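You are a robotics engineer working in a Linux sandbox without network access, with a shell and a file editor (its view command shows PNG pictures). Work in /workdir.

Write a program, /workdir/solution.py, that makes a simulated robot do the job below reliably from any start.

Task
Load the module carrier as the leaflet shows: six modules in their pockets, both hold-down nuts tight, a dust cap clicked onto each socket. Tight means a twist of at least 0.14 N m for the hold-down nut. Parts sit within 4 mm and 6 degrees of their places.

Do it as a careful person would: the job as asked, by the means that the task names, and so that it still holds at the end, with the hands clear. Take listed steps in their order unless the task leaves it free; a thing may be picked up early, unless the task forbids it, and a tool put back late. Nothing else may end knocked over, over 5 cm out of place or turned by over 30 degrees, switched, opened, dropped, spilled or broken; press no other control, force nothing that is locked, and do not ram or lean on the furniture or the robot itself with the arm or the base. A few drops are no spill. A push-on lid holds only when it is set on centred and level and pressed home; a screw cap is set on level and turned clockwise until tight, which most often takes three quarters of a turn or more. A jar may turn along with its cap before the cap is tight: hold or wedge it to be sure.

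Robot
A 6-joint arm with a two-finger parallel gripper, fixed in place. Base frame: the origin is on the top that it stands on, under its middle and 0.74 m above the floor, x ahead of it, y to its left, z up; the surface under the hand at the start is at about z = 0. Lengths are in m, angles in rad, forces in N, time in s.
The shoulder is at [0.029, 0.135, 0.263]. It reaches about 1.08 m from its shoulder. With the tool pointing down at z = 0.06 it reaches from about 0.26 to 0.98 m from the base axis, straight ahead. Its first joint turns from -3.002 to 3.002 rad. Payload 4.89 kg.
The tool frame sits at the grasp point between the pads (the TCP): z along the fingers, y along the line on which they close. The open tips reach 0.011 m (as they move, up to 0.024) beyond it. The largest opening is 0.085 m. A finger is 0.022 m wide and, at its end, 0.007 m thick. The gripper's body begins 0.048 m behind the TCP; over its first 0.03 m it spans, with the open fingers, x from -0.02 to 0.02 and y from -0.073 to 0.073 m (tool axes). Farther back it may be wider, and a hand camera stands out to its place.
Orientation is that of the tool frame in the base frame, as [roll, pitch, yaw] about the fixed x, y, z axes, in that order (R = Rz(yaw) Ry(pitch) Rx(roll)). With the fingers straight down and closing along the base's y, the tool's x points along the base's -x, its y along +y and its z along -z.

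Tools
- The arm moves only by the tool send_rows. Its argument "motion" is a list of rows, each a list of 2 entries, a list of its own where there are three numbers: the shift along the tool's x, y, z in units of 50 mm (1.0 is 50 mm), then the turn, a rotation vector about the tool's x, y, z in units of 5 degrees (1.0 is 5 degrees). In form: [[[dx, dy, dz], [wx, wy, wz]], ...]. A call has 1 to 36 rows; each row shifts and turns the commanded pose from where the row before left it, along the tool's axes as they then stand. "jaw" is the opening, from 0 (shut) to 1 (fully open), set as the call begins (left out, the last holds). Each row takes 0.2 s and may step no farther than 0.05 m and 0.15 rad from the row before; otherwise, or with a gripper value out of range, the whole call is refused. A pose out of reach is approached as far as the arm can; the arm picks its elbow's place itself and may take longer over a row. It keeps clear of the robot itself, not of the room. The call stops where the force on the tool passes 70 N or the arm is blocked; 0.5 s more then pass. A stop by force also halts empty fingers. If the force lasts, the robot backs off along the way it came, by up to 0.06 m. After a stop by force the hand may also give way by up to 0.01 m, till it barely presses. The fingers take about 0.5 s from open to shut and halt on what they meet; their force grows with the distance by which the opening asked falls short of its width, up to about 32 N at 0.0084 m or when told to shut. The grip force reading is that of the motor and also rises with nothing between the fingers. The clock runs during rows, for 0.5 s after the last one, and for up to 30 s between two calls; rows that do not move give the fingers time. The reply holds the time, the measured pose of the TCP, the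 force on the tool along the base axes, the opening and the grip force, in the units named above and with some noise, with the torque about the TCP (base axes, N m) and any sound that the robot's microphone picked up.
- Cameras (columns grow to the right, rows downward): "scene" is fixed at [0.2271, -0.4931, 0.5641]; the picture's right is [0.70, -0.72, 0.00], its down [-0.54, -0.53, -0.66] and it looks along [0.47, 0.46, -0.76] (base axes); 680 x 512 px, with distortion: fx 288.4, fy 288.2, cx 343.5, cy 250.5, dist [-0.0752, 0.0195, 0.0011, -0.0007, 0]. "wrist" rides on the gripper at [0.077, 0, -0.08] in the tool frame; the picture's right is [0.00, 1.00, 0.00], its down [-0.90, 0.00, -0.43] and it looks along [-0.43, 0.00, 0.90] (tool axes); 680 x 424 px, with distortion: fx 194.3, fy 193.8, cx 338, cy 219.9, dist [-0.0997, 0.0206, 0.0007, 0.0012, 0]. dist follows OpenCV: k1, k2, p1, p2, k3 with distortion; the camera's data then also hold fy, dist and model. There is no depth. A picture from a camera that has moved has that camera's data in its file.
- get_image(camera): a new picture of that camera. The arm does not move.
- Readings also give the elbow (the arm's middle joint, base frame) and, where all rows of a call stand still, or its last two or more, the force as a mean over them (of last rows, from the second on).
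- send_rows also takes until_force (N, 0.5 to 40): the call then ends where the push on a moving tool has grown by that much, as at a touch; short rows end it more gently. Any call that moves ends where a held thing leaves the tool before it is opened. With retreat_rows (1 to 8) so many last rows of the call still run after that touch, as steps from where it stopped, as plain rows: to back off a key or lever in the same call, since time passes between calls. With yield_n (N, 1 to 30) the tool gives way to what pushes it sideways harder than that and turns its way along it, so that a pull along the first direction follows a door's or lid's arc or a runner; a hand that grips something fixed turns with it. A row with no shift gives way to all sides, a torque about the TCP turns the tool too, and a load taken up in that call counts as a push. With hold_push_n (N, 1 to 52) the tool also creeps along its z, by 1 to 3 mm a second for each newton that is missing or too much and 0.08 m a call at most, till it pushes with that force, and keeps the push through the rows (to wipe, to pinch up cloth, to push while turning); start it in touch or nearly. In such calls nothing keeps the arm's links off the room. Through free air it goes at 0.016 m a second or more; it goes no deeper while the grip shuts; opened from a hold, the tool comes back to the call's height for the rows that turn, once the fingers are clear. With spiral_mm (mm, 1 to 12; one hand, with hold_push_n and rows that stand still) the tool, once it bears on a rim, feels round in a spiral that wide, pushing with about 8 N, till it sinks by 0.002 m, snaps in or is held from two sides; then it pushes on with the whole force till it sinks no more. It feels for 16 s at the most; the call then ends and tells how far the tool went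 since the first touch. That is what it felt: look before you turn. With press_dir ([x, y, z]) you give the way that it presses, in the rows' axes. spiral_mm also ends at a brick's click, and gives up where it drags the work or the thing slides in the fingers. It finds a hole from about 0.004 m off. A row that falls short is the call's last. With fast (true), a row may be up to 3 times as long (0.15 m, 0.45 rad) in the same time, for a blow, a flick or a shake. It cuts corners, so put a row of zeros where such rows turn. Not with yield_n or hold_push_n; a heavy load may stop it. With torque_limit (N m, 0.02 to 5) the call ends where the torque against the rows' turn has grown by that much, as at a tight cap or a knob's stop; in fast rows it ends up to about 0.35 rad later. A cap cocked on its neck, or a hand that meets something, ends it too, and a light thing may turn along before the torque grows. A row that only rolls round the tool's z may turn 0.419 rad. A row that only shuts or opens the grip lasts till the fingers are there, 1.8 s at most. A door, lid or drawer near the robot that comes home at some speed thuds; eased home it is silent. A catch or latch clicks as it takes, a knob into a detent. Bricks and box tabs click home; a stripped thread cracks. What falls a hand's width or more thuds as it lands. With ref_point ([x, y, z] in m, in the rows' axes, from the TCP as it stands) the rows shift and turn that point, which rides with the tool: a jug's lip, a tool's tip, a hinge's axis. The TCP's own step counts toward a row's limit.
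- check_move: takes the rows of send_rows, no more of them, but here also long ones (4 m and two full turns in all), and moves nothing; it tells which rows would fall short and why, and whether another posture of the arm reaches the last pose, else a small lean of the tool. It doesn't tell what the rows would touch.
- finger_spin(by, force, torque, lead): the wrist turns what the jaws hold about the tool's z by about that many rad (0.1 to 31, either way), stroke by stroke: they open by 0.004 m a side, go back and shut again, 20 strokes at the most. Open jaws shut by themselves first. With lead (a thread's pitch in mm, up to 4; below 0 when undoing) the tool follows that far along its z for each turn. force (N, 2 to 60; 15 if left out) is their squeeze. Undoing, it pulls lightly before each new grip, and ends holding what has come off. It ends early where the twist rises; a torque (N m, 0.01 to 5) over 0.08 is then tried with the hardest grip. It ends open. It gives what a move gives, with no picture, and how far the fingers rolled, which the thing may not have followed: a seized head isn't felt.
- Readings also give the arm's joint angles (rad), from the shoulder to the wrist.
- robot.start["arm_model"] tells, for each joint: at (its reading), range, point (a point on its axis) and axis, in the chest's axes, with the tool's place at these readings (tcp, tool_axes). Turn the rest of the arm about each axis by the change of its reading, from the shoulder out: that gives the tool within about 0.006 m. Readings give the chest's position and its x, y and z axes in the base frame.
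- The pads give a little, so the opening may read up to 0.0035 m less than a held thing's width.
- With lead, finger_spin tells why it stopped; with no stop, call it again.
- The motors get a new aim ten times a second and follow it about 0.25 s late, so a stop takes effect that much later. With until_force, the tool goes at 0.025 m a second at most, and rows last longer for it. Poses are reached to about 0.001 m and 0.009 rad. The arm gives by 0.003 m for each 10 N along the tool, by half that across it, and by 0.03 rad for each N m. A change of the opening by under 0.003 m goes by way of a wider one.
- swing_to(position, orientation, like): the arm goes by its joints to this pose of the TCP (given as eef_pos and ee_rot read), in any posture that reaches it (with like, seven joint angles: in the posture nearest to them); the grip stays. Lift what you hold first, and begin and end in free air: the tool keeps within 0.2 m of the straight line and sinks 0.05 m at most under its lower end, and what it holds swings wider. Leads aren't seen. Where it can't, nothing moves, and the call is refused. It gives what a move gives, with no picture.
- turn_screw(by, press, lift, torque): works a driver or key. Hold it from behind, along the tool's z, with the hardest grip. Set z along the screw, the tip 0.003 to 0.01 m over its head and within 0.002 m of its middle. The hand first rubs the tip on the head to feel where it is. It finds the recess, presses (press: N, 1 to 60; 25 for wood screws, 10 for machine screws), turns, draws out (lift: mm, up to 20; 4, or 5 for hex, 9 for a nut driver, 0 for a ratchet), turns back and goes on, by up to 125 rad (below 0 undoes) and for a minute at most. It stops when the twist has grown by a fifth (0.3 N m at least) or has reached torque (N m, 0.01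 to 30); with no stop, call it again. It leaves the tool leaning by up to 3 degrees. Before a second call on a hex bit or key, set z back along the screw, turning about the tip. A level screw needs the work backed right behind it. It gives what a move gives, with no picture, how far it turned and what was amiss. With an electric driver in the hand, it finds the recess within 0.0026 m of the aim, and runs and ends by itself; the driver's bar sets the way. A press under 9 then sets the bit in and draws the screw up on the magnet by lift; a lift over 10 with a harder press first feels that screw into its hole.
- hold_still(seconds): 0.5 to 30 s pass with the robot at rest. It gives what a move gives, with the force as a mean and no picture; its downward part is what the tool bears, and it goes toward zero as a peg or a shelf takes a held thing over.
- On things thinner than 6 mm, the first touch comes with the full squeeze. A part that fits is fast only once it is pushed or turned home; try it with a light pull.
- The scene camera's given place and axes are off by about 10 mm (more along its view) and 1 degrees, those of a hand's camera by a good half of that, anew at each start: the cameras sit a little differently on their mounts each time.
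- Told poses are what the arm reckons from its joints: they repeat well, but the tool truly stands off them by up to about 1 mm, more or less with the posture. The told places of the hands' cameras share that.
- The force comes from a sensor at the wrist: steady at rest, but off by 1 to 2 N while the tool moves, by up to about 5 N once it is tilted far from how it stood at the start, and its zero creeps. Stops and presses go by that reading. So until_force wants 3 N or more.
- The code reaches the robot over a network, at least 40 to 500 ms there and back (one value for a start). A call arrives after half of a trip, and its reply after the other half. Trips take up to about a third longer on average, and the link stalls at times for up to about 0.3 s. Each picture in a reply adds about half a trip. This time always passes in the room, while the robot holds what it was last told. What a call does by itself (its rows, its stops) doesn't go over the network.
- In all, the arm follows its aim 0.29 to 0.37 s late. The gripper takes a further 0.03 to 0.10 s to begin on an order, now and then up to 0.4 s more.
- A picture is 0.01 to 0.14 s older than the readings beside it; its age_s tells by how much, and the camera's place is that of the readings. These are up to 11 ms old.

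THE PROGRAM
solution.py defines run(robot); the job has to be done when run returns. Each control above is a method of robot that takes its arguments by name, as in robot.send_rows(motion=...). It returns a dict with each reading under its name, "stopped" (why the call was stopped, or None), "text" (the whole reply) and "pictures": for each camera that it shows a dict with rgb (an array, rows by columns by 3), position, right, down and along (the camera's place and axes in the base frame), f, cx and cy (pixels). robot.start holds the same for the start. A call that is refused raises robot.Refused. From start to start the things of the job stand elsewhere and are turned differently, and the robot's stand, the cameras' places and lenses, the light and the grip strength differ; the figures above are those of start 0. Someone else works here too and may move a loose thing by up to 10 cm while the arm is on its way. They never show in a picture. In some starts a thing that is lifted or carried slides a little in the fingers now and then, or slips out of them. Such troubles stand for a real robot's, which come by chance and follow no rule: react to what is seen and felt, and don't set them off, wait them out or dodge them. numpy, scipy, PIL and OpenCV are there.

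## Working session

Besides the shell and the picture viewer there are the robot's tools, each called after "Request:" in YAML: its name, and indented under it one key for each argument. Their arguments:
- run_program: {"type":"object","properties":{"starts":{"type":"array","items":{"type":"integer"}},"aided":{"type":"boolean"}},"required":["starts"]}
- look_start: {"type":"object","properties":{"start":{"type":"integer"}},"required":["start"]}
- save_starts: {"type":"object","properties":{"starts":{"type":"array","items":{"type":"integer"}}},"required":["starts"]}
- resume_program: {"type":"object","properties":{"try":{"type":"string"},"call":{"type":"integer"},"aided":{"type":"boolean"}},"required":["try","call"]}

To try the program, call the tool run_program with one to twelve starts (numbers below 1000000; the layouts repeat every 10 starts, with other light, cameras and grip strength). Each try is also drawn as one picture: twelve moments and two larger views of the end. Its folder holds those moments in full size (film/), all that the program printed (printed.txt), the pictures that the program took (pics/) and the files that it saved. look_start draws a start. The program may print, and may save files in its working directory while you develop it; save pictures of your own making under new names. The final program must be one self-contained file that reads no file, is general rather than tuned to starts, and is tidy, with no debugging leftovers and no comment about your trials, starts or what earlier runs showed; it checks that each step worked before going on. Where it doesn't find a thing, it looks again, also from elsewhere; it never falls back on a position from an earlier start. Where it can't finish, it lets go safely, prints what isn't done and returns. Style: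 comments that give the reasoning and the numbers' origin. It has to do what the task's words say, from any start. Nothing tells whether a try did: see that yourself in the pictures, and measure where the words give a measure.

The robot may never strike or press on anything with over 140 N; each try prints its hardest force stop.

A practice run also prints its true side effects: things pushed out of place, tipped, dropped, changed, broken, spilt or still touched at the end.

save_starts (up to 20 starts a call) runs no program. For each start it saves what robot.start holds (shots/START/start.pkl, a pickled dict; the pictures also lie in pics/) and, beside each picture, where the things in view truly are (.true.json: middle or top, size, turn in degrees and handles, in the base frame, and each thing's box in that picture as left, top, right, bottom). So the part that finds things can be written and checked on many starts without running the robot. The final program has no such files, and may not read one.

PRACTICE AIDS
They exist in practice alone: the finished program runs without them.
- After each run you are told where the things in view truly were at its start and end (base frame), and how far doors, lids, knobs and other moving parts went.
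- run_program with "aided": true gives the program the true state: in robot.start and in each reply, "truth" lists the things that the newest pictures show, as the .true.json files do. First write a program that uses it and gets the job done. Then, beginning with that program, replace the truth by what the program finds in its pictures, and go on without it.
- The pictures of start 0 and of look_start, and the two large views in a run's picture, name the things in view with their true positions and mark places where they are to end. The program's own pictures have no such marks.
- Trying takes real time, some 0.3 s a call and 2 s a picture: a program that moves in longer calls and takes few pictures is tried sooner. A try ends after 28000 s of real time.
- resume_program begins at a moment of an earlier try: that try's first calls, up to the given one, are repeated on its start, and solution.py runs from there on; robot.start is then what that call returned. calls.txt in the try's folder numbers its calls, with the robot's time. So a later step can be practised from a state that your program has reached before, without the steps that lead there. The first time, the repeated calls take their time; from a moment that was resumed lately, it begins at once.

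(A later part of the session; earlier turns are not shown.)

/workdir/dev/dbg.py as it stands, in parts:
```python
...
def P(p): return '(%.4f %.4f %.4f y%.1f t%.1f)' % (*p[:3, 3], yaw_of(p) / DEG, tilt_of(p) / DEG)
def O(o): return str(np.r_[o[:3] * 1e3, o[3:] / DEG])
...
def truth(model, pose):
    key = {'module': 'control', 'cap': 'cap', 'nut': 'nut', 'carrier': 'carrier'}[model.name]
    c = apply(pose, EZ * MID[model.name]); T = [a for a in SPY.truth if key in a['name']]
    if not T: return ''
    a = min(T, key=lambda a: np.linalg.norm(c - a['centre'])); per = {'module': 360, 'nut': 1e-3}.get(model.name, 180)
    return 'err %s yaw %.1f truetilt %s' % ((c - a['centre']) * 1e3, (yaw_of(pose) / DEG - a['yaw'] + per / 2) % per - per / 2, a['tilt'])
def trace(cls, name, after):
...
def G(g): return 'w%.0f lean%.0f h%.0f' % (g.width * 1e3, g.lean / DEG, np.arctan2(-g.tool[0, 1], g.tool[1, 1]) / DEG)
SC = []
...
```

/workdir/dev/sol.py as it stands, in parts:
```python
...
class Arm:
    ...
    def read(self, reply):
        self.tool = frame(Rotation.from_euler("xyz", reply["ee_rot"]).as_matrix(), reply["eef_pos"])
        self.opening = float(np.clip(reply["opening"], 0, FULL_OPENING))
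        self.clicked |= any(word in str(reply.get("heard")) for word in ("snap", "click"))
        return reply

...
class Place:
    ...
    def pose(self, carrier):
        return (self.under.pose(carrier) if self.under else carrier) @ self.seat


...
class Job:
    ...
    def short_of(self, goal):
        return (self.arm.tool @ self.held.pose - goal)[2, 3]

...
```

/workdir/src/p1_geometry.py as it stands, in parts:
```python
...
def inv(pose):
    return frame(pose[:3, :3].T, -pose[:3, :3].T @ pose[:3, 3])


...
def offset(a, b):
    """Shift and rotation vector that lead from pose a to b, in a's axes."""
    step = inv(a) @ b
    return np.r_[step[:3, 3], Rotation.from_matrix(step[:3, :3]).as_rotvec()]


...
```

```bash
cd /workdir; cat src/p8_job.py
```

```text
# ----------------------------------------------------------------- the job

TWIST = 0.2  # N m: the 0.14 that is asked, and a margin for the wrist sensor
TRIES = 8  # for each step of the leaflet


class Held:
    """A part in the fingers; pose is in the tool frame, width the reading when it was gripped."""

    def __init__(self, model, grip, pose, width):
        self.model, self.grip, self.pose, self.width = model, grip, pose, width

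    def points(self):
        return apply(self.pose, self.model.point[::4])


class Job:
    def __init__(self, robot):
        self.arm = Arm(robot)
        self.scene = Scene(self.arm)
        self.planner = Planner(self.arm, self.scene)
        self.held = None

    def go(self, pose, opening=None):
        load = self.held.points() if self.held else ()
        self.arm.travel(pose, self.scene.tall, self.scene.low(), load, opening)

    def holding(self):
        return self.held is not None and self.arm.opening > self.held.width - 3 * MM

    # Picking up

    def approach(self, place):
        """Stand over a part that a fresh picture shows where it was expected."""
        arm, scene = self.arm, self.scene
        for looks in range(10):
            if not any(part.model is place.model for part in scene.loose):
                scene.survey([place.model])
            plan = self.planner.plan(place)
            above = plan.tool @ APPROACH
            if looks and arm.near(above, 0.02, 0.2) and abs(arm.opening - plan.grip.opening) < 4 * MM:
                return plan
            self.go(above, plan.grip.opening)
            scene.notice(scene.picture(), plan.part.middle[:2], 0.16)
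        raise Trouble(f"the {place.model.name} does not stay put")

    def reach_down(self, tool):
        """Bring the open fingers round a part; tells if they met something."""
        self.arm.move(tool @ shift(0, 0, -0.04))
        return self.arm.feel(tool, 7)

    def lift(self):
        """Up to the carrying height; under the stand's plate there is room for less."""
        arm, held = self.arm, self.held
        balls = hand_balls(arm.opening, held.points())
        rises = [rise for rise in (CARRY_HEIGHT - held.model.lowest(arm.tool @ held.pose), 0.03)
                 if fits([shift(0, 0, rise) @ arm.tool], balls, self.scene.tall, [TABLE])]
        arm.rise(max(rises + [0.012]))

    def take(self, plan):
        arm, scene, part, grip = self.arm, self.scene, plan.part, plan.grip
        if self.reach_down(plan.tool):
            raise Trouble(f"the fingers met something on the way to the {part.model.name}")
        arm.jaws(0)
        # The pads give, so the opening reads up to 3.5 mm under the width.
        if not -4.5 * MM < arm.opening - grip.width < 2.5 * MM:
            raise Trouble(f"the fingers missed the {part.model.name}")
        # The pads have centred the part and turned it square to them.
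        view = scene.picture()
        guess = arm.tool @ inv(grip.tool)
        spread = np.where(np.r_[grip.pinch, 0, 0, 1], (0.3 * MM,) * 3 + (0.005,) * 3, FREE if part.fallen else LYING)
        pose, score = best_fit(view, part.model, round_about(guess if part.fallen else level(guess), 3 * MM),
                               spread, scene.leaflet)
        if score < FOUND:
            raise Trouble(f"the {part.model.name} does not show between the fingers")
        scene.loose.remove(part)
        self.held = Held(part.model, grip, inv(arm.tool) @ pose, arm.opening)
        self.lift()

    def shove(self, plan):
        """Drag a part or tip it upright, in a grip that need not be exact."""
        arm, part = self.arm, plan.part
        if self.reach_down(plan.tool):
            arm.move(arm.tool @ shift(0, 0, -0.7 * MM))
        arm.jaws(0)
        if arm.opening < 3 * MM:
            raise Trouble(f"the fingers missed the {part.model.name}")
        self.scene.loose.remove(part)
        self.held = Held(part.model, plan.grip, inv(arm.tool) @ part.pose, arm.opening)
        if plan.action == "drag":
            arm.feel(plan.goal @ inv(plan.tool) @ arm.tool, 12)
        else:
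            self.lift()
            self.go(shift(0, 0, CARRY_HEIGHT - 0.02) @ plan.goal)
            arm.move(shift(0, 0, 8 * MM) @ plan.goal)
            arm.feel(shift(0, 0, -15 * MM) @ plan.goal, 4)
        self.let_go()
        self.find_dropped(part.model, arm.tool @ inv(APPROACH))

    # Putting down

    def check_hold(self, view):
        """Measure the part in the fingers. It can slide down between the pads,
        and a module's weight can make it sag about their line."""
        held, tool, screens = self.held, self.arm.tool, self.scene.leaflet
        if not self.holding():
            raise Trouble(f"the {held.model.name} slipped out of the fingers")
        pose = tool @ held.pose
        slides = [shift(0, 0, -slide * MM) for slide in (0, 4, 8, 12)]
        seen, score = best_fit(view, held.model, [slide @ pose for slide in slides], SLID, screens)
        if held.model is MODULE and score < 0.75:
            pinch = held.grip.pinch
            spread = np.r_[np.where(pinch, 0.5 * MM, 8 * MM), np.where(pinch, 0.2, 0.01)]
            guesses = [slide @ tool @ turn(EY * sag * DEG) @ held.pose
                       for sag in (0, 8, -8, 16, -16) for slide in slides]
            sagged, better = best_fit(view, MODULE, guesses, spread, screens)
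            if better > score + 0.1:
                seen, score = sagged, better
        if score < FOUND:
            raise Trouble(f"the {held.model.name} does not show between the fingers")
        # Light and background shift these fits by a millimetre or so.
        change = offset(pose, seen)
        if np.linalg.norm(change[:3]) > 2 * MM or np.linalg.norm(change[3:]) > 1.2 * DEG:
            held.pose = inv(tool) @ seen

    def hover(self, goal, mouth, aim):
        """Bring the held part to just above the mouth of a goal; aim measures the goal anew."""
        arm, held = self.arm, self.held
        for _ in range(6):
            if apart(arm.tool @ held.pose, goal) > 0.02:
                self.go(shift(0, 0, CARRY_HEIGHT - goal[2, 3]) @ goal @ inv(held.pose))
            view = self.scene.picture()
            self.check_hold(view)
            goal = aim(view, placed(held.model.solids, arm.tool @ held.pose))
            above = shift(0, 0, mouth + 6 * MM) @ goal @ inv(held.pose)
            if arm.near(above, 2 * MM, 1.5 * DEG):
                return goal
            if not fits([above], hand_balls(arm.opening), self.scene.tall, self.scene.low(goal)):
                raise Trouble(f"the {held.model.name} hangs too crooked to be put in")
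            if apart(arm.tool @ held.pose, goal) <= 0.02:
                # First across, then down, so that it stays clear of its neighbours.
                across = shift(0, 0, max(0, self.short_of(goal) - mouth - 6 * MM)) @ above
                arm.follow(arm.line(across, 0.02) + arm.line(above, 0.02, across))
        raise Trouble(f"the {held.model.name} does not hang still")

    def short_of(self, goal):
        return (self.arm.tool @ self.held.pose - goal)[2, 3]

    def lower(self, goal, mouth):
        """Set the held part down by touch."""
        arm, tool = self.arm, goal @ inv(self.held.pose)
        arm.move(shift(0, 0, mouth + 3 * MM) @ tool)
        arm.feel(shift(0, 0, -3 * MM) @ tool, 5)
        if not self.holding():
            raise Trouble(f"the {self.held.model.name} slipped out of the fingers")

    def let_go(self):
        opening, self.held = self.held.grip.opening, None
        self.arm.jaws(opening)
        self.arm.move(self.arm.tool @ APPROACH, 0.015)

    def park(self, goal):
        self.hover(goal, 4 * MM, lambda view, screens: goal)
        self.lower(goal, 4 * MM)
        self.scene.loose.append(Part(self.held.model, goal))
        self.let_go()

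    def put(self, place, same):
        arm, scene = self.arm, self.scene
        for _ in range(3):
            goal = self.hover(place.pose(scene.carrier) @ same, place.mouth,
                              lambda view, screens: scene.aim(view, place, screens) @ same)
            arm.clicked = False
            self.lower(goal, place.mouth)
            if self.short_of(goal) > 3 * MM and place.model is not MODULE and not arm.clicked:
                # A cap or nut has under 1 mm of play: feel round for the fit.
                arm.send([STILL] * 3, hold_push_n=10, spiral_mm=3, press_dir=(-arm.tool[2, :3]).tolist())
            if place.model is CAP and (self.short_of(goal) < 3 * MM or arm.clicked):
                arm.feel(shift(0, 0, -8 * MM) @ arm.tool, 10)
                place.fastened = arm.clicked
            if self.short_of(goal) < 3 * MM or place.fastened:
                place.filled = True
                return self.let_go()
            arm.rise(max(place.mouth + 12 * MM - self.short_of(goal), 6 * MM), 0.01)
        raise Trouble(f"{place.name} does not go in")

    # Fastening

    def stand_over(self, place, choices, opening):
        """Go over a filled place for one of the grips; gives the tool pose, freshly measured."""
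        seat = place.pose(self.scene.carrier)
        for grip, in cheapest([(grip.cost + abs(stance(seat @ grip.tool)[5] + 0.5), grip) for grip in choices]):
            if self.planner.clear([seat @ grip.tool, seat @ grip.tool @ APPROACH], grip, []):
                self.go(seat @ grip.tool @ APPROACH, opening)
                return self.scene.aim(self.scene.picture(), place) @ grip.tool
        raise Trouble(f"{place.name} is out of reach")

    def tighten(self, place):
        """Run a nut down its six turns of 1 mm until the twist is reached."""
        arm, upright = self.arm, [grip for grip in GRIPS[NUT] if grip.lean == 0]
        if self.reach_down(self.stand_over(place, upright, upright[0].opening)):
            raise Trouble(f"the fingers met something on the way to {place.name}")
        for _ in range(5):
            reply = arm.read(arm.call("finger_spin", by=20, force=15, torque=TWIST, lead=1.0))
            if reply["stopped"]:
                break
        arm.move(arm.tool @ APPROACH, 0.015)
        self.confirm(place)
        if "twist" not in str(reply["stopped"]) or place.seat[2, 3] > CARRIER_TOP + NUT_START / 2:
            raise Trouble(f"{place.name} is not tight")

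    def press(self, place):
        """Press a cap that has not clicked home with the shut fingertips on its rib."""
        tips = grips((0, 0), CAP_RIB[1][2], [(0, 0, 0), (180, 0, 0)])
        tool = self.stand_over(place, [grip for grip in tips if abs(grip.lean) < UPRIGHT], 1 * MM)
        self.arm.move(shift(0, 0, 15 * MM) @ tool)
        self.arm.feel(shift(0, 0, -12 * MM) @ tool, 20)
        self.arm.move(tool @ APPROACH, 0.015)
        self.confirm(place)

    def confirm(self, place):
        """Look whether the part sits in its place; if not, it counts as dropped."""
        scene = self.scene
        view = scene.picture()
        scene.aim(view, place)
        pose = scene.seated(view, place)
        if pose is None:
            view = scene.look_at(place.pose(scene.carrier)[:2, 3], 0.1, wrap(stance(self.arm.tool)[5] + 1.5))
            scene.aim(view, place)
            pose = scene.seated(view, place)
        if pose is None:
            place.filled = place.fastened = False
            scene.drops = [(place.model, place.pose(scene.carrier)[:2, 3])]
            raise Trouble(f"{place.name} does not show in its place")
        if place.model is NUT:
            place.seat = shift(0, 0, (pose - place.pose(scene.carrier))[2, 3]) @ place.seat

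    # The steps, and what to do when one fails

    def fill(self, place):
        for _ in range(6):
            plan = self.approach(place)
            if plan.action in ("drag", "tip"):
                self.shove(plan)
                continue
            self.take(plan)
            if plan.action == "put":
                return self.put(place, plan.goal)
            self.park(plan.goal)
        raise Trouble(f"no {place.model.name} could be brought into a good grip")

    def step(self, place):
        if not place.filled:
            self.fill(place)
        self.confirm(place)
        if place.model is NUT:
            self.tighten(place)
        elif place.model is CAP and not place.fastened:
            self.press(place)
        place.done = True

    def find_dropped(self, model, pose):
        """Look for a part that left the fingers about there, from up to four sides."""
        scene, spot = self.scene, pose[:2, 3]
        scene.drops = [(model, spot)]
        roll = stance(self.arm.tool)[5]
        for turns in (0, 1, 0.5, 1.5):
            scene.notice(scene.look_at(spot, 0.12, wrap(roll + turns * np.pi)), spot, 0.2)
            if not scene.lacking(model):
                return

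    def set_aside(self):
        """Put what the fingers hold down on a free spot of the table."""
        held = self.held
        goal = self.planner.parking(Part(held.model, self.arm.tool @ held.pose), held.grip, GRIPS[held.model])
        if goal is None:
            raise Trouble(f"no room to put the {held.model.name} down")
        self.go(shift(0, 0, CARRY_HEIGHT) @ goal @ inv(held.pose))
        self.arm.move(shift(0, 0, 0.025) @ goal @ inv(held.pose))
        self.arm.feel(shift(0, 0, -5 * MM) @ goal @ inv(held.pose), 4)
        self.let_go()

    def recover(self, place):
        """After a trouble: empty the hand, back off, and see how things lie now."""
        arm, scene = self.arm, self.scene
        arm.send([STILL] * 3)
        dropped = self.held is not None
        if self.holding():
            self.set_aside()
            return self.find_dropped(place.model, arm.tool @ inv(APPROACH))
        self.held, pose = None, arm.tool
        arm.jaws(min(arm.opening + FINGER_PLAY, FULL_OPENING))
        if pose[2, 3] < 0.1:
            arm.move(pose @ APPROACH, 0.015)
        seat = place.pose(scene.carrier)
        if dropped and apart(pose, seat) < 0.07:
            # It may have fallen right into its place.
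            view = scene.look_at(seat[:2, 3], 0.1)
            scene.aim(view, place)
            place.filled = scene.seated(view, place) is not None
        if not place.filled and (dropped or scene.lacking(place.model)):
            self.find_dropped(place.model, pose)
        elif not place.filled:
            scene.notice(scene.look_at(pose[:2, 3], 0.15), pose[:2, 3], 0.2)

    def work_at(self, place):
        for attempt in range(TRIES):
            try:
                if attempt:
                    self.recover(place)
                return self.step(place)
            except Trouble as trouble:
                print(f"{place.name}: {trouble}")

    def do(self):
        """Follow the leaflet; gives the names of the steps that are not done."""
        scene = self.scene
        scene.get_bearings()
        scene.survey([MODULE, NUT, CAP])
        for place in scene.places:
            self.work_at(place)
            if not place.done:
                break
        return [place.name for place in scene.places if not place.done]

    def withdraw(self):
        """Leave nothing in the fingers, and the hand clear above the work."""
        arm = self.arm
        if self.holding():
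            try:
                self.set_aside()
            except Trouble:
                arm.feel(shift(0, 0, -arm.tool[2, 3]) @ arm.tool, 4)
                self.let_go()
        if arm.tool[2, 3] < 0.16:
            arm.move(arm.tool @ APPROACH)


def run(robot):
    job = Job(robot)
    try:
        left = job.do()
        print("Not done: " + ", ".join(left) if left else "The carrier is loaded.")
    except Trouble as trouble:
        print(f"Nothing is done: {trouble}")
    try:
        job.withdraw()
    except Trouble as trouble:
        print(f"The hand is not clear: {trouble}")
```

```bash
cd /workdir; cat dev/mk.sh dev/dbg.py dev/lay.py dev/rp.py; ls dev runs runs/009*; cat dev/t15.py
```

```text
#!/bin/bash
# mk.sh [dbg [extra]]
cd /workdir/src; cat p[0-9]*.py > /workdir/dev/sol.py; cp /workdir/dev/sol.py /workdir/solution.py
if [ -n "$1" ]; then cat /workdir/dev/dbg.py >> /workdir/solution.py; fi
if [ -n "$2" ]; then cat /workdir/dev/$2 >> /workdir/solution.py; fi
python3 -m pyflakes /workdir/dev/sol.py 2>/dev/null; python3 -c "import ast;ast.parse(open('/workdir/solution.py').read())"


# ---- development tracing (not part of the final program)
import time, traceback
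np.set_printoptions(precision=1, suppress=True, linewidth=250)
class Spy:
    def __init__(s, r): s.r = r; s.start = r.start; s.Refused = r.Refused; s.truth = []; s.n = 0; s.clock = 0; s.pic = 0
    def __getattr__(s, k):
        f = getattr(s.r, k)
        def g(**kw):
            r = f(**kw); s.n += 1
            if 'truth' in r and k == 'get_image': s.truth = r['truth']
            if k == 'get_image': s.pic += 1
            s.clock = r.get('clock', s.clock)
            if k == 'finger_spin' or 'spiral_mm' in kw or 'hold_push_n' in kw: log('   ', k, ' | '.join(l for l in r['text'].split('\n') if not l.startswith(('chest', 'elbow', 'joint', 'clock', 'ee_rot'))))
            elif r.get('stopped') or r.get('heard'): log('   stop', str(r.get('stopped'))[:60], r.get('heard', ''), r.get('ft_force'))
            return r
        return g
LOG = open('log.txt', 'w')
def log(*a): print('%3d %4.0f p%d' % (SPY.n, SPY.clock, SPY.pic), *a, file=LOG, flush=True)
def P(p): return '(%.4f %.4f %.4f y%.1f t%.1f)' % (*p[:3, 3], yaw_of(p) / DEG, tilt_of(p) / DEG)
def O(o): return str(np.r_[o[:3] * 1e3, o[3:] / DEG])
MID = {'module': 0.015, 'cap': 0.0107, 'nut': 0.0113, 'carrier': 0.02}
def truth(model, pose):
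    key = {'module': 'control', 'cap': 'cap', 'nut': 'nut', 'carrier': 'carrier'}[model.name]
    c = apply(pose, EZ * MID[model.name]); T = [a for a in SPY.truth if key in a['name']]
    if not T: return ''
    a = min(T, key=lambda a: np.linalg.norm(c - a['centre'])); per = {'module': 360, 'nut': 1e-3}.get(model.name, 180)
    return 'err %s yaw %.1f truetilt %s' % ((c - a['centre']) * 1e3, (yaw_of(pose) / DEG - a['yaw'] + per / 2) % per - per / 2, a['tilt'])
def trace(cls, name, after):
    if not hasattr(cls, name): return
    f = getattr(cls, name)
    def g(self, *a, **k):
        t = time.process_time()
        try: r = f(self, *a, **k)
        except Trouble as e:
            if not getattr(e, 'seen', 0): log('!!', name, e); e.seen = 1
            raise
        m = after(self, r, *a, **k); t = time.process_time() - t
        if m is not None: log(name, m, '[%.1fs]' % t if t > 1.5 else '')
        return r
    setattr(cls, name, g)
def G(g): return 'w%.0f lean%.0f h%.0f' % (g.width * 1e3, g.lean / DEG, np.arctan2(-g.tool[0, 1], g.tool[1, 1]) / DEG)
SC = []
_bf = best_fit
def best_fit(*a, **k):
    r = _bf(*a, **k); SC.append(r); return r
trace(Scene, 'find_carrier', lambda s, r: P(s.carrier) + ' %.2f' % SC[-1][1])
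trace(Scene, 'find_leaflet', lambda s, r, v: P(r @ shift(0, .0965, 0)) + ' views %d' % len(v))
trace(Scene, 'stand_leaflet', lambda s, r, p: P(p @ shift(0, .0965, 0)))
trace(Scene, 'calibrate', lambda s, r: '%s %s %s' % (s.mount_error * 1e3, P(s.carrier), truth(CARRIER, s.carrier)))
trace(Scene, 'notice', lambda s, r, *a: ''.join(sorted(p.model.name[0] for p in s.loose)))
trace(Scene, 'survey', lambda s, r: ' '.join(p.model.name[0] + '(%.3f %.3f)' % tuple(p.pose[:2, 3]) for p in s.loose))
trace(Scene, 'track_carrier', lambda s, r, *a: P(s.carrier) + ' %.2f' % SC[-1][1])
trace(Job, 'plan', lambda s, r, *a: 'none' if r is None else '%s %s %s %s %s' % (r[0].model.name, P(r[0].pose), G(r[1]), 'park ' + P(r[3]) if r[3] is not None else '', truth(r[0].model, r[0].pose)))
trace(Job, 'take', lambda s, r, p, g: 'held-nominal %s %.2f op %.4f' % (O(offset(inv(g.tool), s.held.pose)), SC[-1][1], s.arm.opening))
trace(Job, 'check_hold', lambda s, r, v: '%s held-nominal %s %s' % (['%.2f' % q[1] for q in SC[-2:]], O(offset(inv(s.held.grip.tool), s.held.pose)), truth(s.held.model, s.arm.tool @ s.held.pose)))
trace(Job, 'lower', lambda s, r, g, m: 'short %.1f xy %s' % (s.short_of(g) * 1e3, O(offset(g, s.arm.tool @ s.held.pose))))
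trace(Scene, 'seated', lambda s, r, v, pl, *a: '%s %s %s %.2f %s' % (pl.name, r is not None, O(offset(pl.pose(s.carrier), SC[-1][0])), SC[-1][1], truth(pl.model, SC[-1][0])))
trace(Job, 'fill', lambda s, r, pl: '======== ' + pl.name)
for _n in ('recover', 'drag', 'park', 'tighten', 'inspect'): trace(Job, _n, lambda s, r, *a: str(r))
trace(Arm, 'travel', lambda s, r, *a, **k: None)
_run = run
def run(robot):
    global SPY
    SPY = Spy(robot)
    try: _run(SPY)
    except Exception: log(traceback.format_exc()); print(traceback.format_exc()[-600:])
    log('end')
from rp import *
KEY={'tested control module':MODULE,'dust cap':CAP,'hold-down nut':NUT}
def layout(k):
    T={}
    for f in (f'../shots/{k}/pics/000_scene.true.json',f'../shots/{k}/pics/000_wrist.true.json',f'../shots/{k+10}/pics/000_scene.true.json',f'../shots/{k+10}/pics/000_wrist.true.json'):
        for t in json.load(open(f))['things']: T[(t['name'],round(t['centre'][0],2),round(t['centre'][1],2))]=t
    L=dict(parts=[])
    for t in T.values():
        p=flat(*t['centre'][:2],t['yaw']*DEG)
        if t['name']=='module carrier': L['carrier']=p
        elif t['name']=='leaflet': L['leaflet']=p@shift(0,-0.0965,0)
        elif t['name'] in KEY:
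            if all(apart(p,q)>0.02 for _,q in L['parts']): L['parts'].append((KEY[t['name']],p))
    if 'leaflet' not in L: L['leaflet']=L['carrier']@(shift(-0.014,0.165,0) if k!=7 else flat(0.355,0.03,-90*DEG)); L['noleaf']=1
    return L
def top(L,S=380):
    im=np.full((int(1.5*S),int(1.5*S),3),255,np.uint8)
    def px(P): return np.int32(np.c_[(0.75-P[:,1])*S,(1.25-P[:,0])*S])
    def sol(s,c):
        if s.round: P=np.array([(np.cos(a)*s.half[0],np.sin(a)*s.half[0],0) for a in np.linspace(0,6.28,20)])+s.middle
        else: P=np.array([(x,y,z) for x in(-1,1) for y in(-1,1) for z in (-1,1)])*s.half+s.middle
        cv2.polylines(im,[cv2.convexHull(px(apply(s.pose,P)))],True,c,1,cv2.LINE_AA)
    for s in STAND: sol(s,(0,0,0))
    for r in (0.26,0.98): sol(cylinder(r*1e3,0,1),(180,180,180))
    for s in placed(CARRIER.solids,L['carrier'])+placed(LEAFLET_SOLIDS,L['leaflet']): sol(s,(0,0,200))
    for m,p in L['parts']:
        for s in placed(m.solids,p): sol(s,{MODULE:(0,130,0),CAP:(255,0,0),NUT:(200,160,0)}[m])
    return im
if __name__=='__main__':
    ims=[]
    for k in range(10):
        L=layout(k); print(k,len(L['parts']),L['carrier'][:2,3],yaw_of(L['carrier'])/DEG,O(offset(L['carrier'],L['leaflet'])),'noleaf' in L); ims.append(top(L)[20:470])
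    G(ims,4,'/workdir/pics/a.png')
import os; os.environ['OMP_NUM_THREADS']='1'
from sol import *
import glob,json
from v0 import grid as G, crop
np.set_printoptions(precision=2,suppress=True,linewidth=200)
def pics(run): 
    d=glob.glob(f'../runs/{run:03d}_*')[0]
    return sorted(f for f in glob.glob(d+'/pics/*.png') if not os.path.basename(f).startswith('000'))
def view(run,k,opening=0.085,m=np.zeros(6)):
    f=pics(run)[k-1]; j=json.load(open(f[:-4]+'.json')); j['rgb']=cv2.imread(f)[...,::-1]
    v=View(j,opening if 'wrist' in f else None,np.array(m)*1e-3); v.raw=j['rgb']; return v
def draw(v,items,f=2,screens=(),im=None):
    if im is None: im=cv2.resize(np.clip(v.rgb*1.2,0,255).astype(np.uint8),None,fx=f,fy=f,interpolation=cv2.INTER_CUBIC)
    for model,pose in items:
        use,found,normal,w=find_edges(v,model,pose,2,screens)
        px=v.project(apply(pose,model.point[use]))
        for p,q,n,ww in zip(px,found,normal,w):
            ok=ww>0 and abs((q-p)@n)<0.8
            cv2.circle(im,tuple(np.round(((p+.5)*f-.5)*16).astype(int)),20,(0,0,255) if ok else (255,0,255),-1,cv2.LINE_AA,4)
    return im
def O(o): return str(np.r_[o[:3] * 1e3, o[3:] / DEG])
dev:
dbg.py
e1.py
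e2.py
e3.py
e4.py
e5.py
e6.py
fit0.py
fit1.py
lay.py
mk.sh
rp.py
sol.py
sol_old.py
t1.py
t10.py
t11.py
t12.py
t13.py
t14.py
t15.py
t2.py
t3.py
t4.py
t5.py
t6.py
t7.py
t8.py
t9.py
v0.py
xlib.py

runs:
002_start0
003_start10
004_start10
005_start10
006_start10
007_start9
008_start0
009_start0

runs/009_start0:
calls.txt
film
film.png
log.txt
pics
printed.txt
solution.py
from lay import *
import time
BOARD=grips((26*MM,-19.1*MM),1.5,[(0,73.2,6),(180,73.2,6)])
TAB=grips((-16.2*MM,36*MM),1.5,[(90,53,6),(-90,53,6)])
def ok(model,pose,grip):
    tool, balls = pose @ grip.tool, hand_balls(min(grip.width + FINGER_PLAY,.085))
    poses = [tool @ shift(0, 0, -back) for back in (0, 0.015, 0.04, 0.07)]
    return fits(poses, balls, [], placed(model.solids,pose)+[TABLE])
def best(model,pose,G):
    for g in sorted(G,key=lambda g:g.cost):
        if ok(model,pose,g): return g
for k in range(10):
    L=layout(k); out=[]
    for m,p in L['parts']:
        g=best(m,p,GRIPS[m])
        if g is None or g.lean!=0:
            b=best(m,p,BOARD) if m is MODULE else None
            out.append('%s r%.2f %s/%s'%(m.name[0],np.linalg.norm(p[:2,3]),None if g is None else round(g.lean/DEG),None if b is None else round(b.lean/DEG)))
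    print(k,out)
for name,spots in (('far',[(r*np.cos(.3),r*np.sin(.3)) for r in (0.98,1.02,1.06,1.10,1.14)]),('front',[(x,0) for x in (.16,.18,.2,.23,.26)]),('left',[(.08,y) for y in (.15,.17,.2,.23)]),('right',[(.05,y) for y in (-.24,-.27,-.3)])):
    for sp in spots:
        row=''
        for m in (MODULE,CAP,NUT):
            for yaw in range(0,360 if m is MODULE else 180 if m is CAP else 15,15):
                p=flat(*sp,yaw*DEG); g=best(m,p,GRIPS[m])
                row+= '.' if g and abs(g.lean)<UPRIGHT else 'l' if g else 'B' if m is MODULE and best(m,p,BOARD) else 'X'
            row+=' '
        print(name,np.round(sp,2),row)
```

View /workdir/start0/pics/000_scene.png

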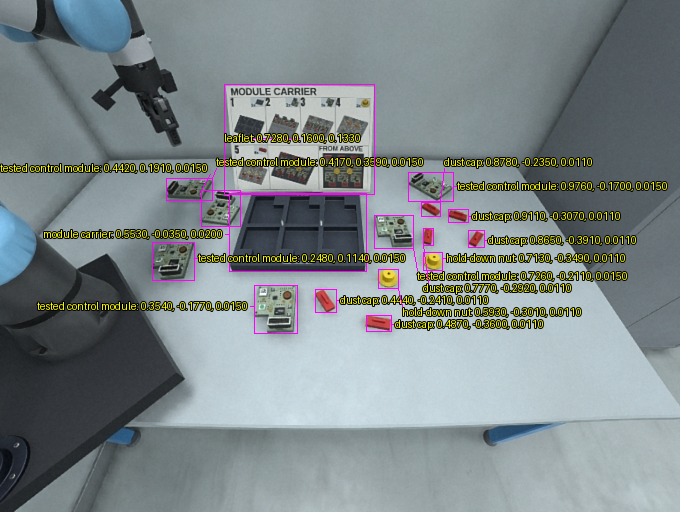

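```bash
cd /workdir; python3 - <<'E'
import re
s=open('dev/dbg.py').read()
a=s.index("trace(Scene, 'notice'"); b=s.index("_run = run")
new='''def L(p): return p.model.name[0] + ('F' if p.fallen else '') + '(%.3f %.3f)' % tuple(p.pose[:2, 3])
trace(Scene, 'notice', lambda s, r, *a: ''.join(sorted(p.model.name[0] for p in s.loose)) + ' '.join([''] + ['FALLEN ' + P(p.pose) + truth(p.model, p.pose) for p in s.loose if p.fallen]))
trace(Scene, 'survey', lambda s, r, *a: ' '.join(map(L, s.loose)))
trace(Scene, 'track_carrier', lambda s, r, *a: P(s.carrier) + ' %.2f' % SC[-1][1])
trace(Planner, 'plan', lambda s, r, *a: '%s %s %s %s %s %s' % (r.action, r.part.model.name, P(r.part.pose), G(r.grip), 'goal ' + P(r.goal) if r.action != 'put' else '', truth(r.part.model, r.part.pose)))
trace(Job, 'take', lambda s, r, p: 'held-nominal %s %.2f op %.4f' % (O(offset(inv(p.grip.tool), s.held.pose)), SC[-1][1], s.arm.opening))
trace(Job, 'check_hold', lambda s, r, v: '%s held-nominal %s %s' % (['%.2f' % q[1] for q in SC[-2:]], O(offset(inv(s.held.grip.tool), s.held.pose)), truth(s.held.model, s.arm.tool @ s.held.pose)))
trace(Job, 'lower', lambda s, r, g, m: 'short %.1f xy %s' % (s.short_of(g) * 1e3, O(offset(g, s.arm.tool @ s.held.pose))))
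trace(Scene, 'seated', lambda s, r, v, pl, *a: '%s %s %s %.2f %s' % (pl.name, r is not None, O(offset(pl.pose(s.carrier), SC[-1][0])), SC[-1][1], truth(pl.model, SC[-1][0])))
trace(Job, 'step', lambda s, r, pl: '======== %s fastened %s' % (pl.name, pl.fastened))
def TR(): return ' '.join('%s(%.3f %.3f %.3f y%s t%s)' % (a['name'][:6], *a['centre'], a['yaw'], a['tilt']) for a in SPY.truth if a['tilt'] > 3)
for _n in ('recover', 'shove', 'park', 'tighten', 'inspect', 'press', 'set_aside', 'find_dropped', 'put', 'approach', 'withdraw'): trace(Job, _n, lambda s, r, *a, n=_n: None if n in ('put', 'approach') else TR())
trace(Arm, 'travel', lambda s, r, *a, **k: None)
'''
open('dev/dbg.py','w').write(s[:a]+new+s[b:])
E
cat runs/009_start0/log.txt | sed -n 1,60p | cut -c1-220; grep -n "finger_spin" runs/009_start0/log.txt | cut -c1-600; grep -n "snap" runs/009_start0/log.txt | cut -c1-400
```

```text
  5    6 p3 find_carrier (0.5562 -0.0333 0.0000 y134.9 t0.0) 1.00 
  7   12 p4 find_leaflet (0.7344 0.1699 0.0000 y-45.0 t0.0) views 4 [4.6s]
  7   12 p4 stand_leaflet (0.7344 0.1699 0.0000 y-45.0 t0.0) 
 15   31 p8 calibrate [-6.7 -2.8 -2.3 -6.4  8.1  0.4] (0.5533 -0.0351 0.0000 y135.1 t0.0) err [ 0.3 -0.1 -0. ] yaw 0.1 truetilt 0 
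 15   31 p8 stand_leaflet (0.7344 0.1649 0.0000 y-45.0 t0.0) 
 15   31 p8 notice cmm [2.0s]
 15   31 p8 notice ccccmmmmnn [2.7s]
 15   31 p8 notice ccccmmmmnn [2.0s]
 15   31 p8 notice ccccmmmmnn [2.4s]
 18   51 p10 notice ccccccmmmmmnn [1.5s]
 20   60 p11 notice ccccccmmmmmmnn [2.1s]
 20   60 p11 survey m(0.442 0.191) m(0.248 0.115) m(0.353 -0.175) m(0.976 -0.170) c(0.777 -0.291) c(0.878 -0.235) c(0.910 -0.307) m(0.419 0.359) m(0.725 -0.212) n(0.593 -0.301) n(0.713 -0.349) c(0.487 -0.359) c(0.444 -0.
 20   60 p11 plan module (0.4419 0.1911 0.0000 y-55.9 t0.0) w46 lean0 h90  err [-0.1  0.1  0. ] yaw -0.9 truetilt 0 
 22   67 p12 notice ccccccmmmmmmnn 
 22   67 p12 plan module (0.4426 0.1909 0.0000 y-55.7 t0.0) w46 lean0 h90  err [ 0.6 -0.1  0. ] yaw -0.7 truetilt 0 
 25   73 p12 !! take the fingers missed the module
 30   80 p13 notice ccccccmmmmmmnn 
 30   80 p13 recover None 
 30   80 p13 plan module (0.3823 0.1866 0.0000 y-57.0 t0.0) w46 lean0 h90  err [0.3 0.6 0. ] yaw 0.0 truetilt 0 
 32   82 p14 notice ccccccmmmmmmnn 
 32   82 p14 plan module (0.3820 0.1860 0.0000 y-57.1 t0.0) w46 lean0 h90  err [-0.  0.  0.] yaw -0.1 truetilt 0 
 37   91 p15 take held-nominal [-0.3 -0.1  0.6 -0.   0.   0.1] 0.82 op 0.0459 
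 39   94 p16 check_hold ['0.82', '0.84'] held-nominal [-0.3 -0.1  0.6 -0.   0.   0.1] err [-0.1 -0.1  0.1] yaw -0.4 truetilt 0 
 39   94 p16 track_carrier (0.5526 -0.0353 0.0003 y-44.9 t0.0) 1.00 
 41   96 p17 check_hold ['1.00', '0.84'] held-nominal [-0.3 -0.1  0.6 -0.   0.   0.1] err [-0.1  0.9 -0.6] yaw 0.1 truetilt 0 
 41   96 p17 track_carrier (0.5524 -0.0352 0.0003 y-45.0 t0.0) 1.00 
 43   99 p17    stop stopped in row 6: the force on the tool changed by as much a  [-0.3, 0.3, 0.9]
 43   99 p17 lower short -0.9 xy [-0.   0.4 -0.9  0.1 -0.   0.2] 
 46  102 p18 track_carrier (0.5525 -0.0353 0.0003 y-44.8 t0.0) 0.99 
 46  102 p18 seated module 1 True [ 0.2  0.6 -0.2 -0.  -0.  -0.1] 0.97 err [0.2 0.  0.1] yaw 0.1 truetilt 0 
 46  102 p18 fill ======== module 1 
 46  102 p18 plan module (0.7252 -0.2116 0.0000 y138.1 t0.0) w46 lean0 h90  err [-0.8 -0.6  0. ] yaw 0.1 truetilt 0 
 48  108 p19 notice ccccccmmmmmnn 
 48  108 p19 plan module (0.7263 -0.2116 0.0000 y138.2 t0.0) w46 lean0 h90  err [ 0.3 -0.6  0. ] yaw 0.2 truetilt 0 
 53  118 p20 take held-nominal [-0.2  0.4  0.1 -0.4  0.2  0.2] 0.78 op 0.0459 
 55  124 p21 check_hold ['0.78', '0.87'] held-nominal [-0.2  0.4  0.1 -0.4  0.2  0.2] err [ 0.2 -0.3 -0.1] yaw 0.1 truetilt 0 
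 55  124 p21 track_carrier (0.5526 -0.0351 0.0002 y-44.8 t0.1) 0.97 
 57  126 p22 check_hold ['0.97', '0.89'] held-nominal [-0.2  0.4  0.1 -0.4  0.2  0.2] err [-0.2  0.6  0.8] yaw 0.1 truetilt 0 
 57  126 p22 track_carrier (0.5528 -0.0351 0.0006 y-44.9 t0.1) 0.98 
 59  129 p22    stop stopped in row 6: the force on the tool changed by as much a  [-0.7, -0.3, 0.6]
 59  129 p22 lower short -0.4 xy [ 0.6  0.2 -0.4 -0.1  0.1 -0. ] 
 62  133 p23 track_carrier (0.5529 -0.0350 0.0004 y-44.9 t0.1) 0.99 
 62  133 p23 seated module 2 True [ 0.8  0.5 -0.3 -0.  -0.1 -0.1] 0.99 err [0.  0.1 0.2] yaw -0.0 truetilt 0 
 62  133 p23 fill ======== module 2 
 62  133 p23 plan module (0.9764 -0.1700 0.0000 y-2.6 t0.0) w46 lean0 h90  err [ 0.4 -0.   0. ] yaw -0.6 truetilt 0 
 64  138 p24 notice ccccccmmmmnn 
 64  138 p24 plan module (0.9762 -0.1707 0.0000 y-2.2 t0.0) w46 lean0 h90  err [ 0.2 -0.7  0. ] yaw -0.2 truetilt 0 
 69  147 p25 take held-nominal [-0.7  0.7 -0.1  0.1  0.  -0.3] 0.78 op 0.0459 
 71  150 p26 check_hold ['0.78', '0.81'] held-nominal [-0.7  0.7 -0.1  0.1  0.  -0.3] err [-0.  -0.1  0.1] yaw -0.0 truetilt 0 
 71  150 p26 track_carrier (0.5529 -0.0350 0.0003 y-44.8 t0.3) 0.97 
 73  152 p27 check_hold ['0.97', '0.87'] held-nominal [-0.7  0.7 -0.1  0.1  0.  -0.3] err [-0.2  0.1  0.3] yaw -0.1 truetilt 0 
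 73  152 p27 track_carrier (0.5527 -0.0347 0.0003 y-44.8 t0.2) 0.99 
 75  155 p27    stop stopped in row 6: the force on the tool changed by as much a  [-0.8, 0.1, 1.5]
 75  155 p27 lower short 0.3 xy [-0.  -0.7  0.3 -0.   0.1 -0.1] 
 78  158 p28 track_carrier (0.5531 -0.0345 0.0002 y-44.9 t0.3) 0.98 
 78  158 p28 seated module 3 True [ 0.1 -0.3 -0.3 -0.  -0.  -0. ] 0.88 err [ 0.1  0.8 -0.4] yaw 0.1 truetilt 0 
 78  158 p28 fill ======== module 3 
 78  158 p28 plan module (0.3527 -0.1751 0.0000 y137.1 t0.0) w46 lean0 h90  err [-1.3  1.9  0. ] yaw -0.9 truetilt 0 
 80  165 p29 notice ccccccmmmnn 
 80  165 p29 plan module (0.3549 -0.1777 0.0000 y137.4 t0.0) w46 lean0 h90  err [ 0.9 -0.7  0. ] yaw -0.6 truetilt 0 
108:149  348 p48     finger_spin eef_pos: [0.516, 0.0016, 0.0556] | ft_force: [-0.9, 0.1, 0.2] | mean force: [-1.17, 0.02, 0.07] | wrist_torque: [-0.01, -0.13, 0.0] | opening: 0.0399 | finger_force: 0.0 | fingers rolled: 18.85 | strokes: 7
109:150  411 p48     finger_spin eef_pos: [0.5153, 0.0011, 0.053] | ft_force: [-0.7, 0.2, 0.2] | mean force: [-0.7, -0.07, 0.08] | wrist_torque: [-0.06, -0.07, -0.01] | opening: 0.0393 | finger_force: 0.0 | fingers rolled: 15.708 | strokes: 6
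110:151  437 p48     finger_spin eef_pos: [0.5153, 0.0008, 0.0526] | ft_force: [-0.6, 0.0, 0.2] | mean force: [-0.89, 0.2, 0.41] | wrist_torque: [-0.02, -0.08, -0.02] | opening: 0.0381 | finger_force: 0.0 | fingers rolled: 2.426 | strokes: 3 | stopped: the twist at the wrist rose to the torque asked for
126:173  536 p54     finger_spin eef_pos: [0.5881, -0.0712, 0.0557] | ft_force: [-0.2, 0.3, 0.8] | mean force: [-0.25, 0.47, 0.68] | wrist_torque: [-0.06, -0.02, -0.01] | opening: 0.0381 | finger_force: 0.0 | fingers rolled: 19.024 | strokes: 7
127:174  598 p54     finger_spin eef_pos: [0.5884, -0.0713, 0.0532] | ft_force: [0.1, 0.0, 0.5] | mean force: [-0.03, -0.15, 0.41] | wrist_torque: [-0.01, 0.02, -0.01] | opening: 0.0381 | finger_force: 0.1 | fingers rolled: 15.708 | strokes: 6
128:175  624 p54     finger_spin eef_pos: [0.588, -0.071, 0.0528] | ft_force: [-0.3, -0.4, 0.8] | mean force: [-0.43, -0.31, 0.73] | wrist_torque: [0.05, -0.03, 0.0] | opening: 0.0381 | finger_force: 0.0 | fingers rolled: 2.426 | strokes: 3 | stopped: the twist at the wrist rose to the torque asked for
143:190  651 p59    stop stopped in row 4: the force on the tool changed by as much a snap [0.2, 0.3, 1.4]
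311:361 1013 p105     send_rows eef_pos: [0.4904, -0.121, 0.0509] | ft_force: [-1.2, -0.2, 2.6] | mean force: [-1.9, 0.43, 6.16] | wrist_torque: [0.09, -0.2, -0.04] | opening: 0.0516 | finger_force: 32.2 | the tool went since the first touch: [-0.0002, 0.0, -0.0003] | heard: snap | stopped in row 3: it sank and bears again, or is held from two sides; the commanded pose is now the measured one
```

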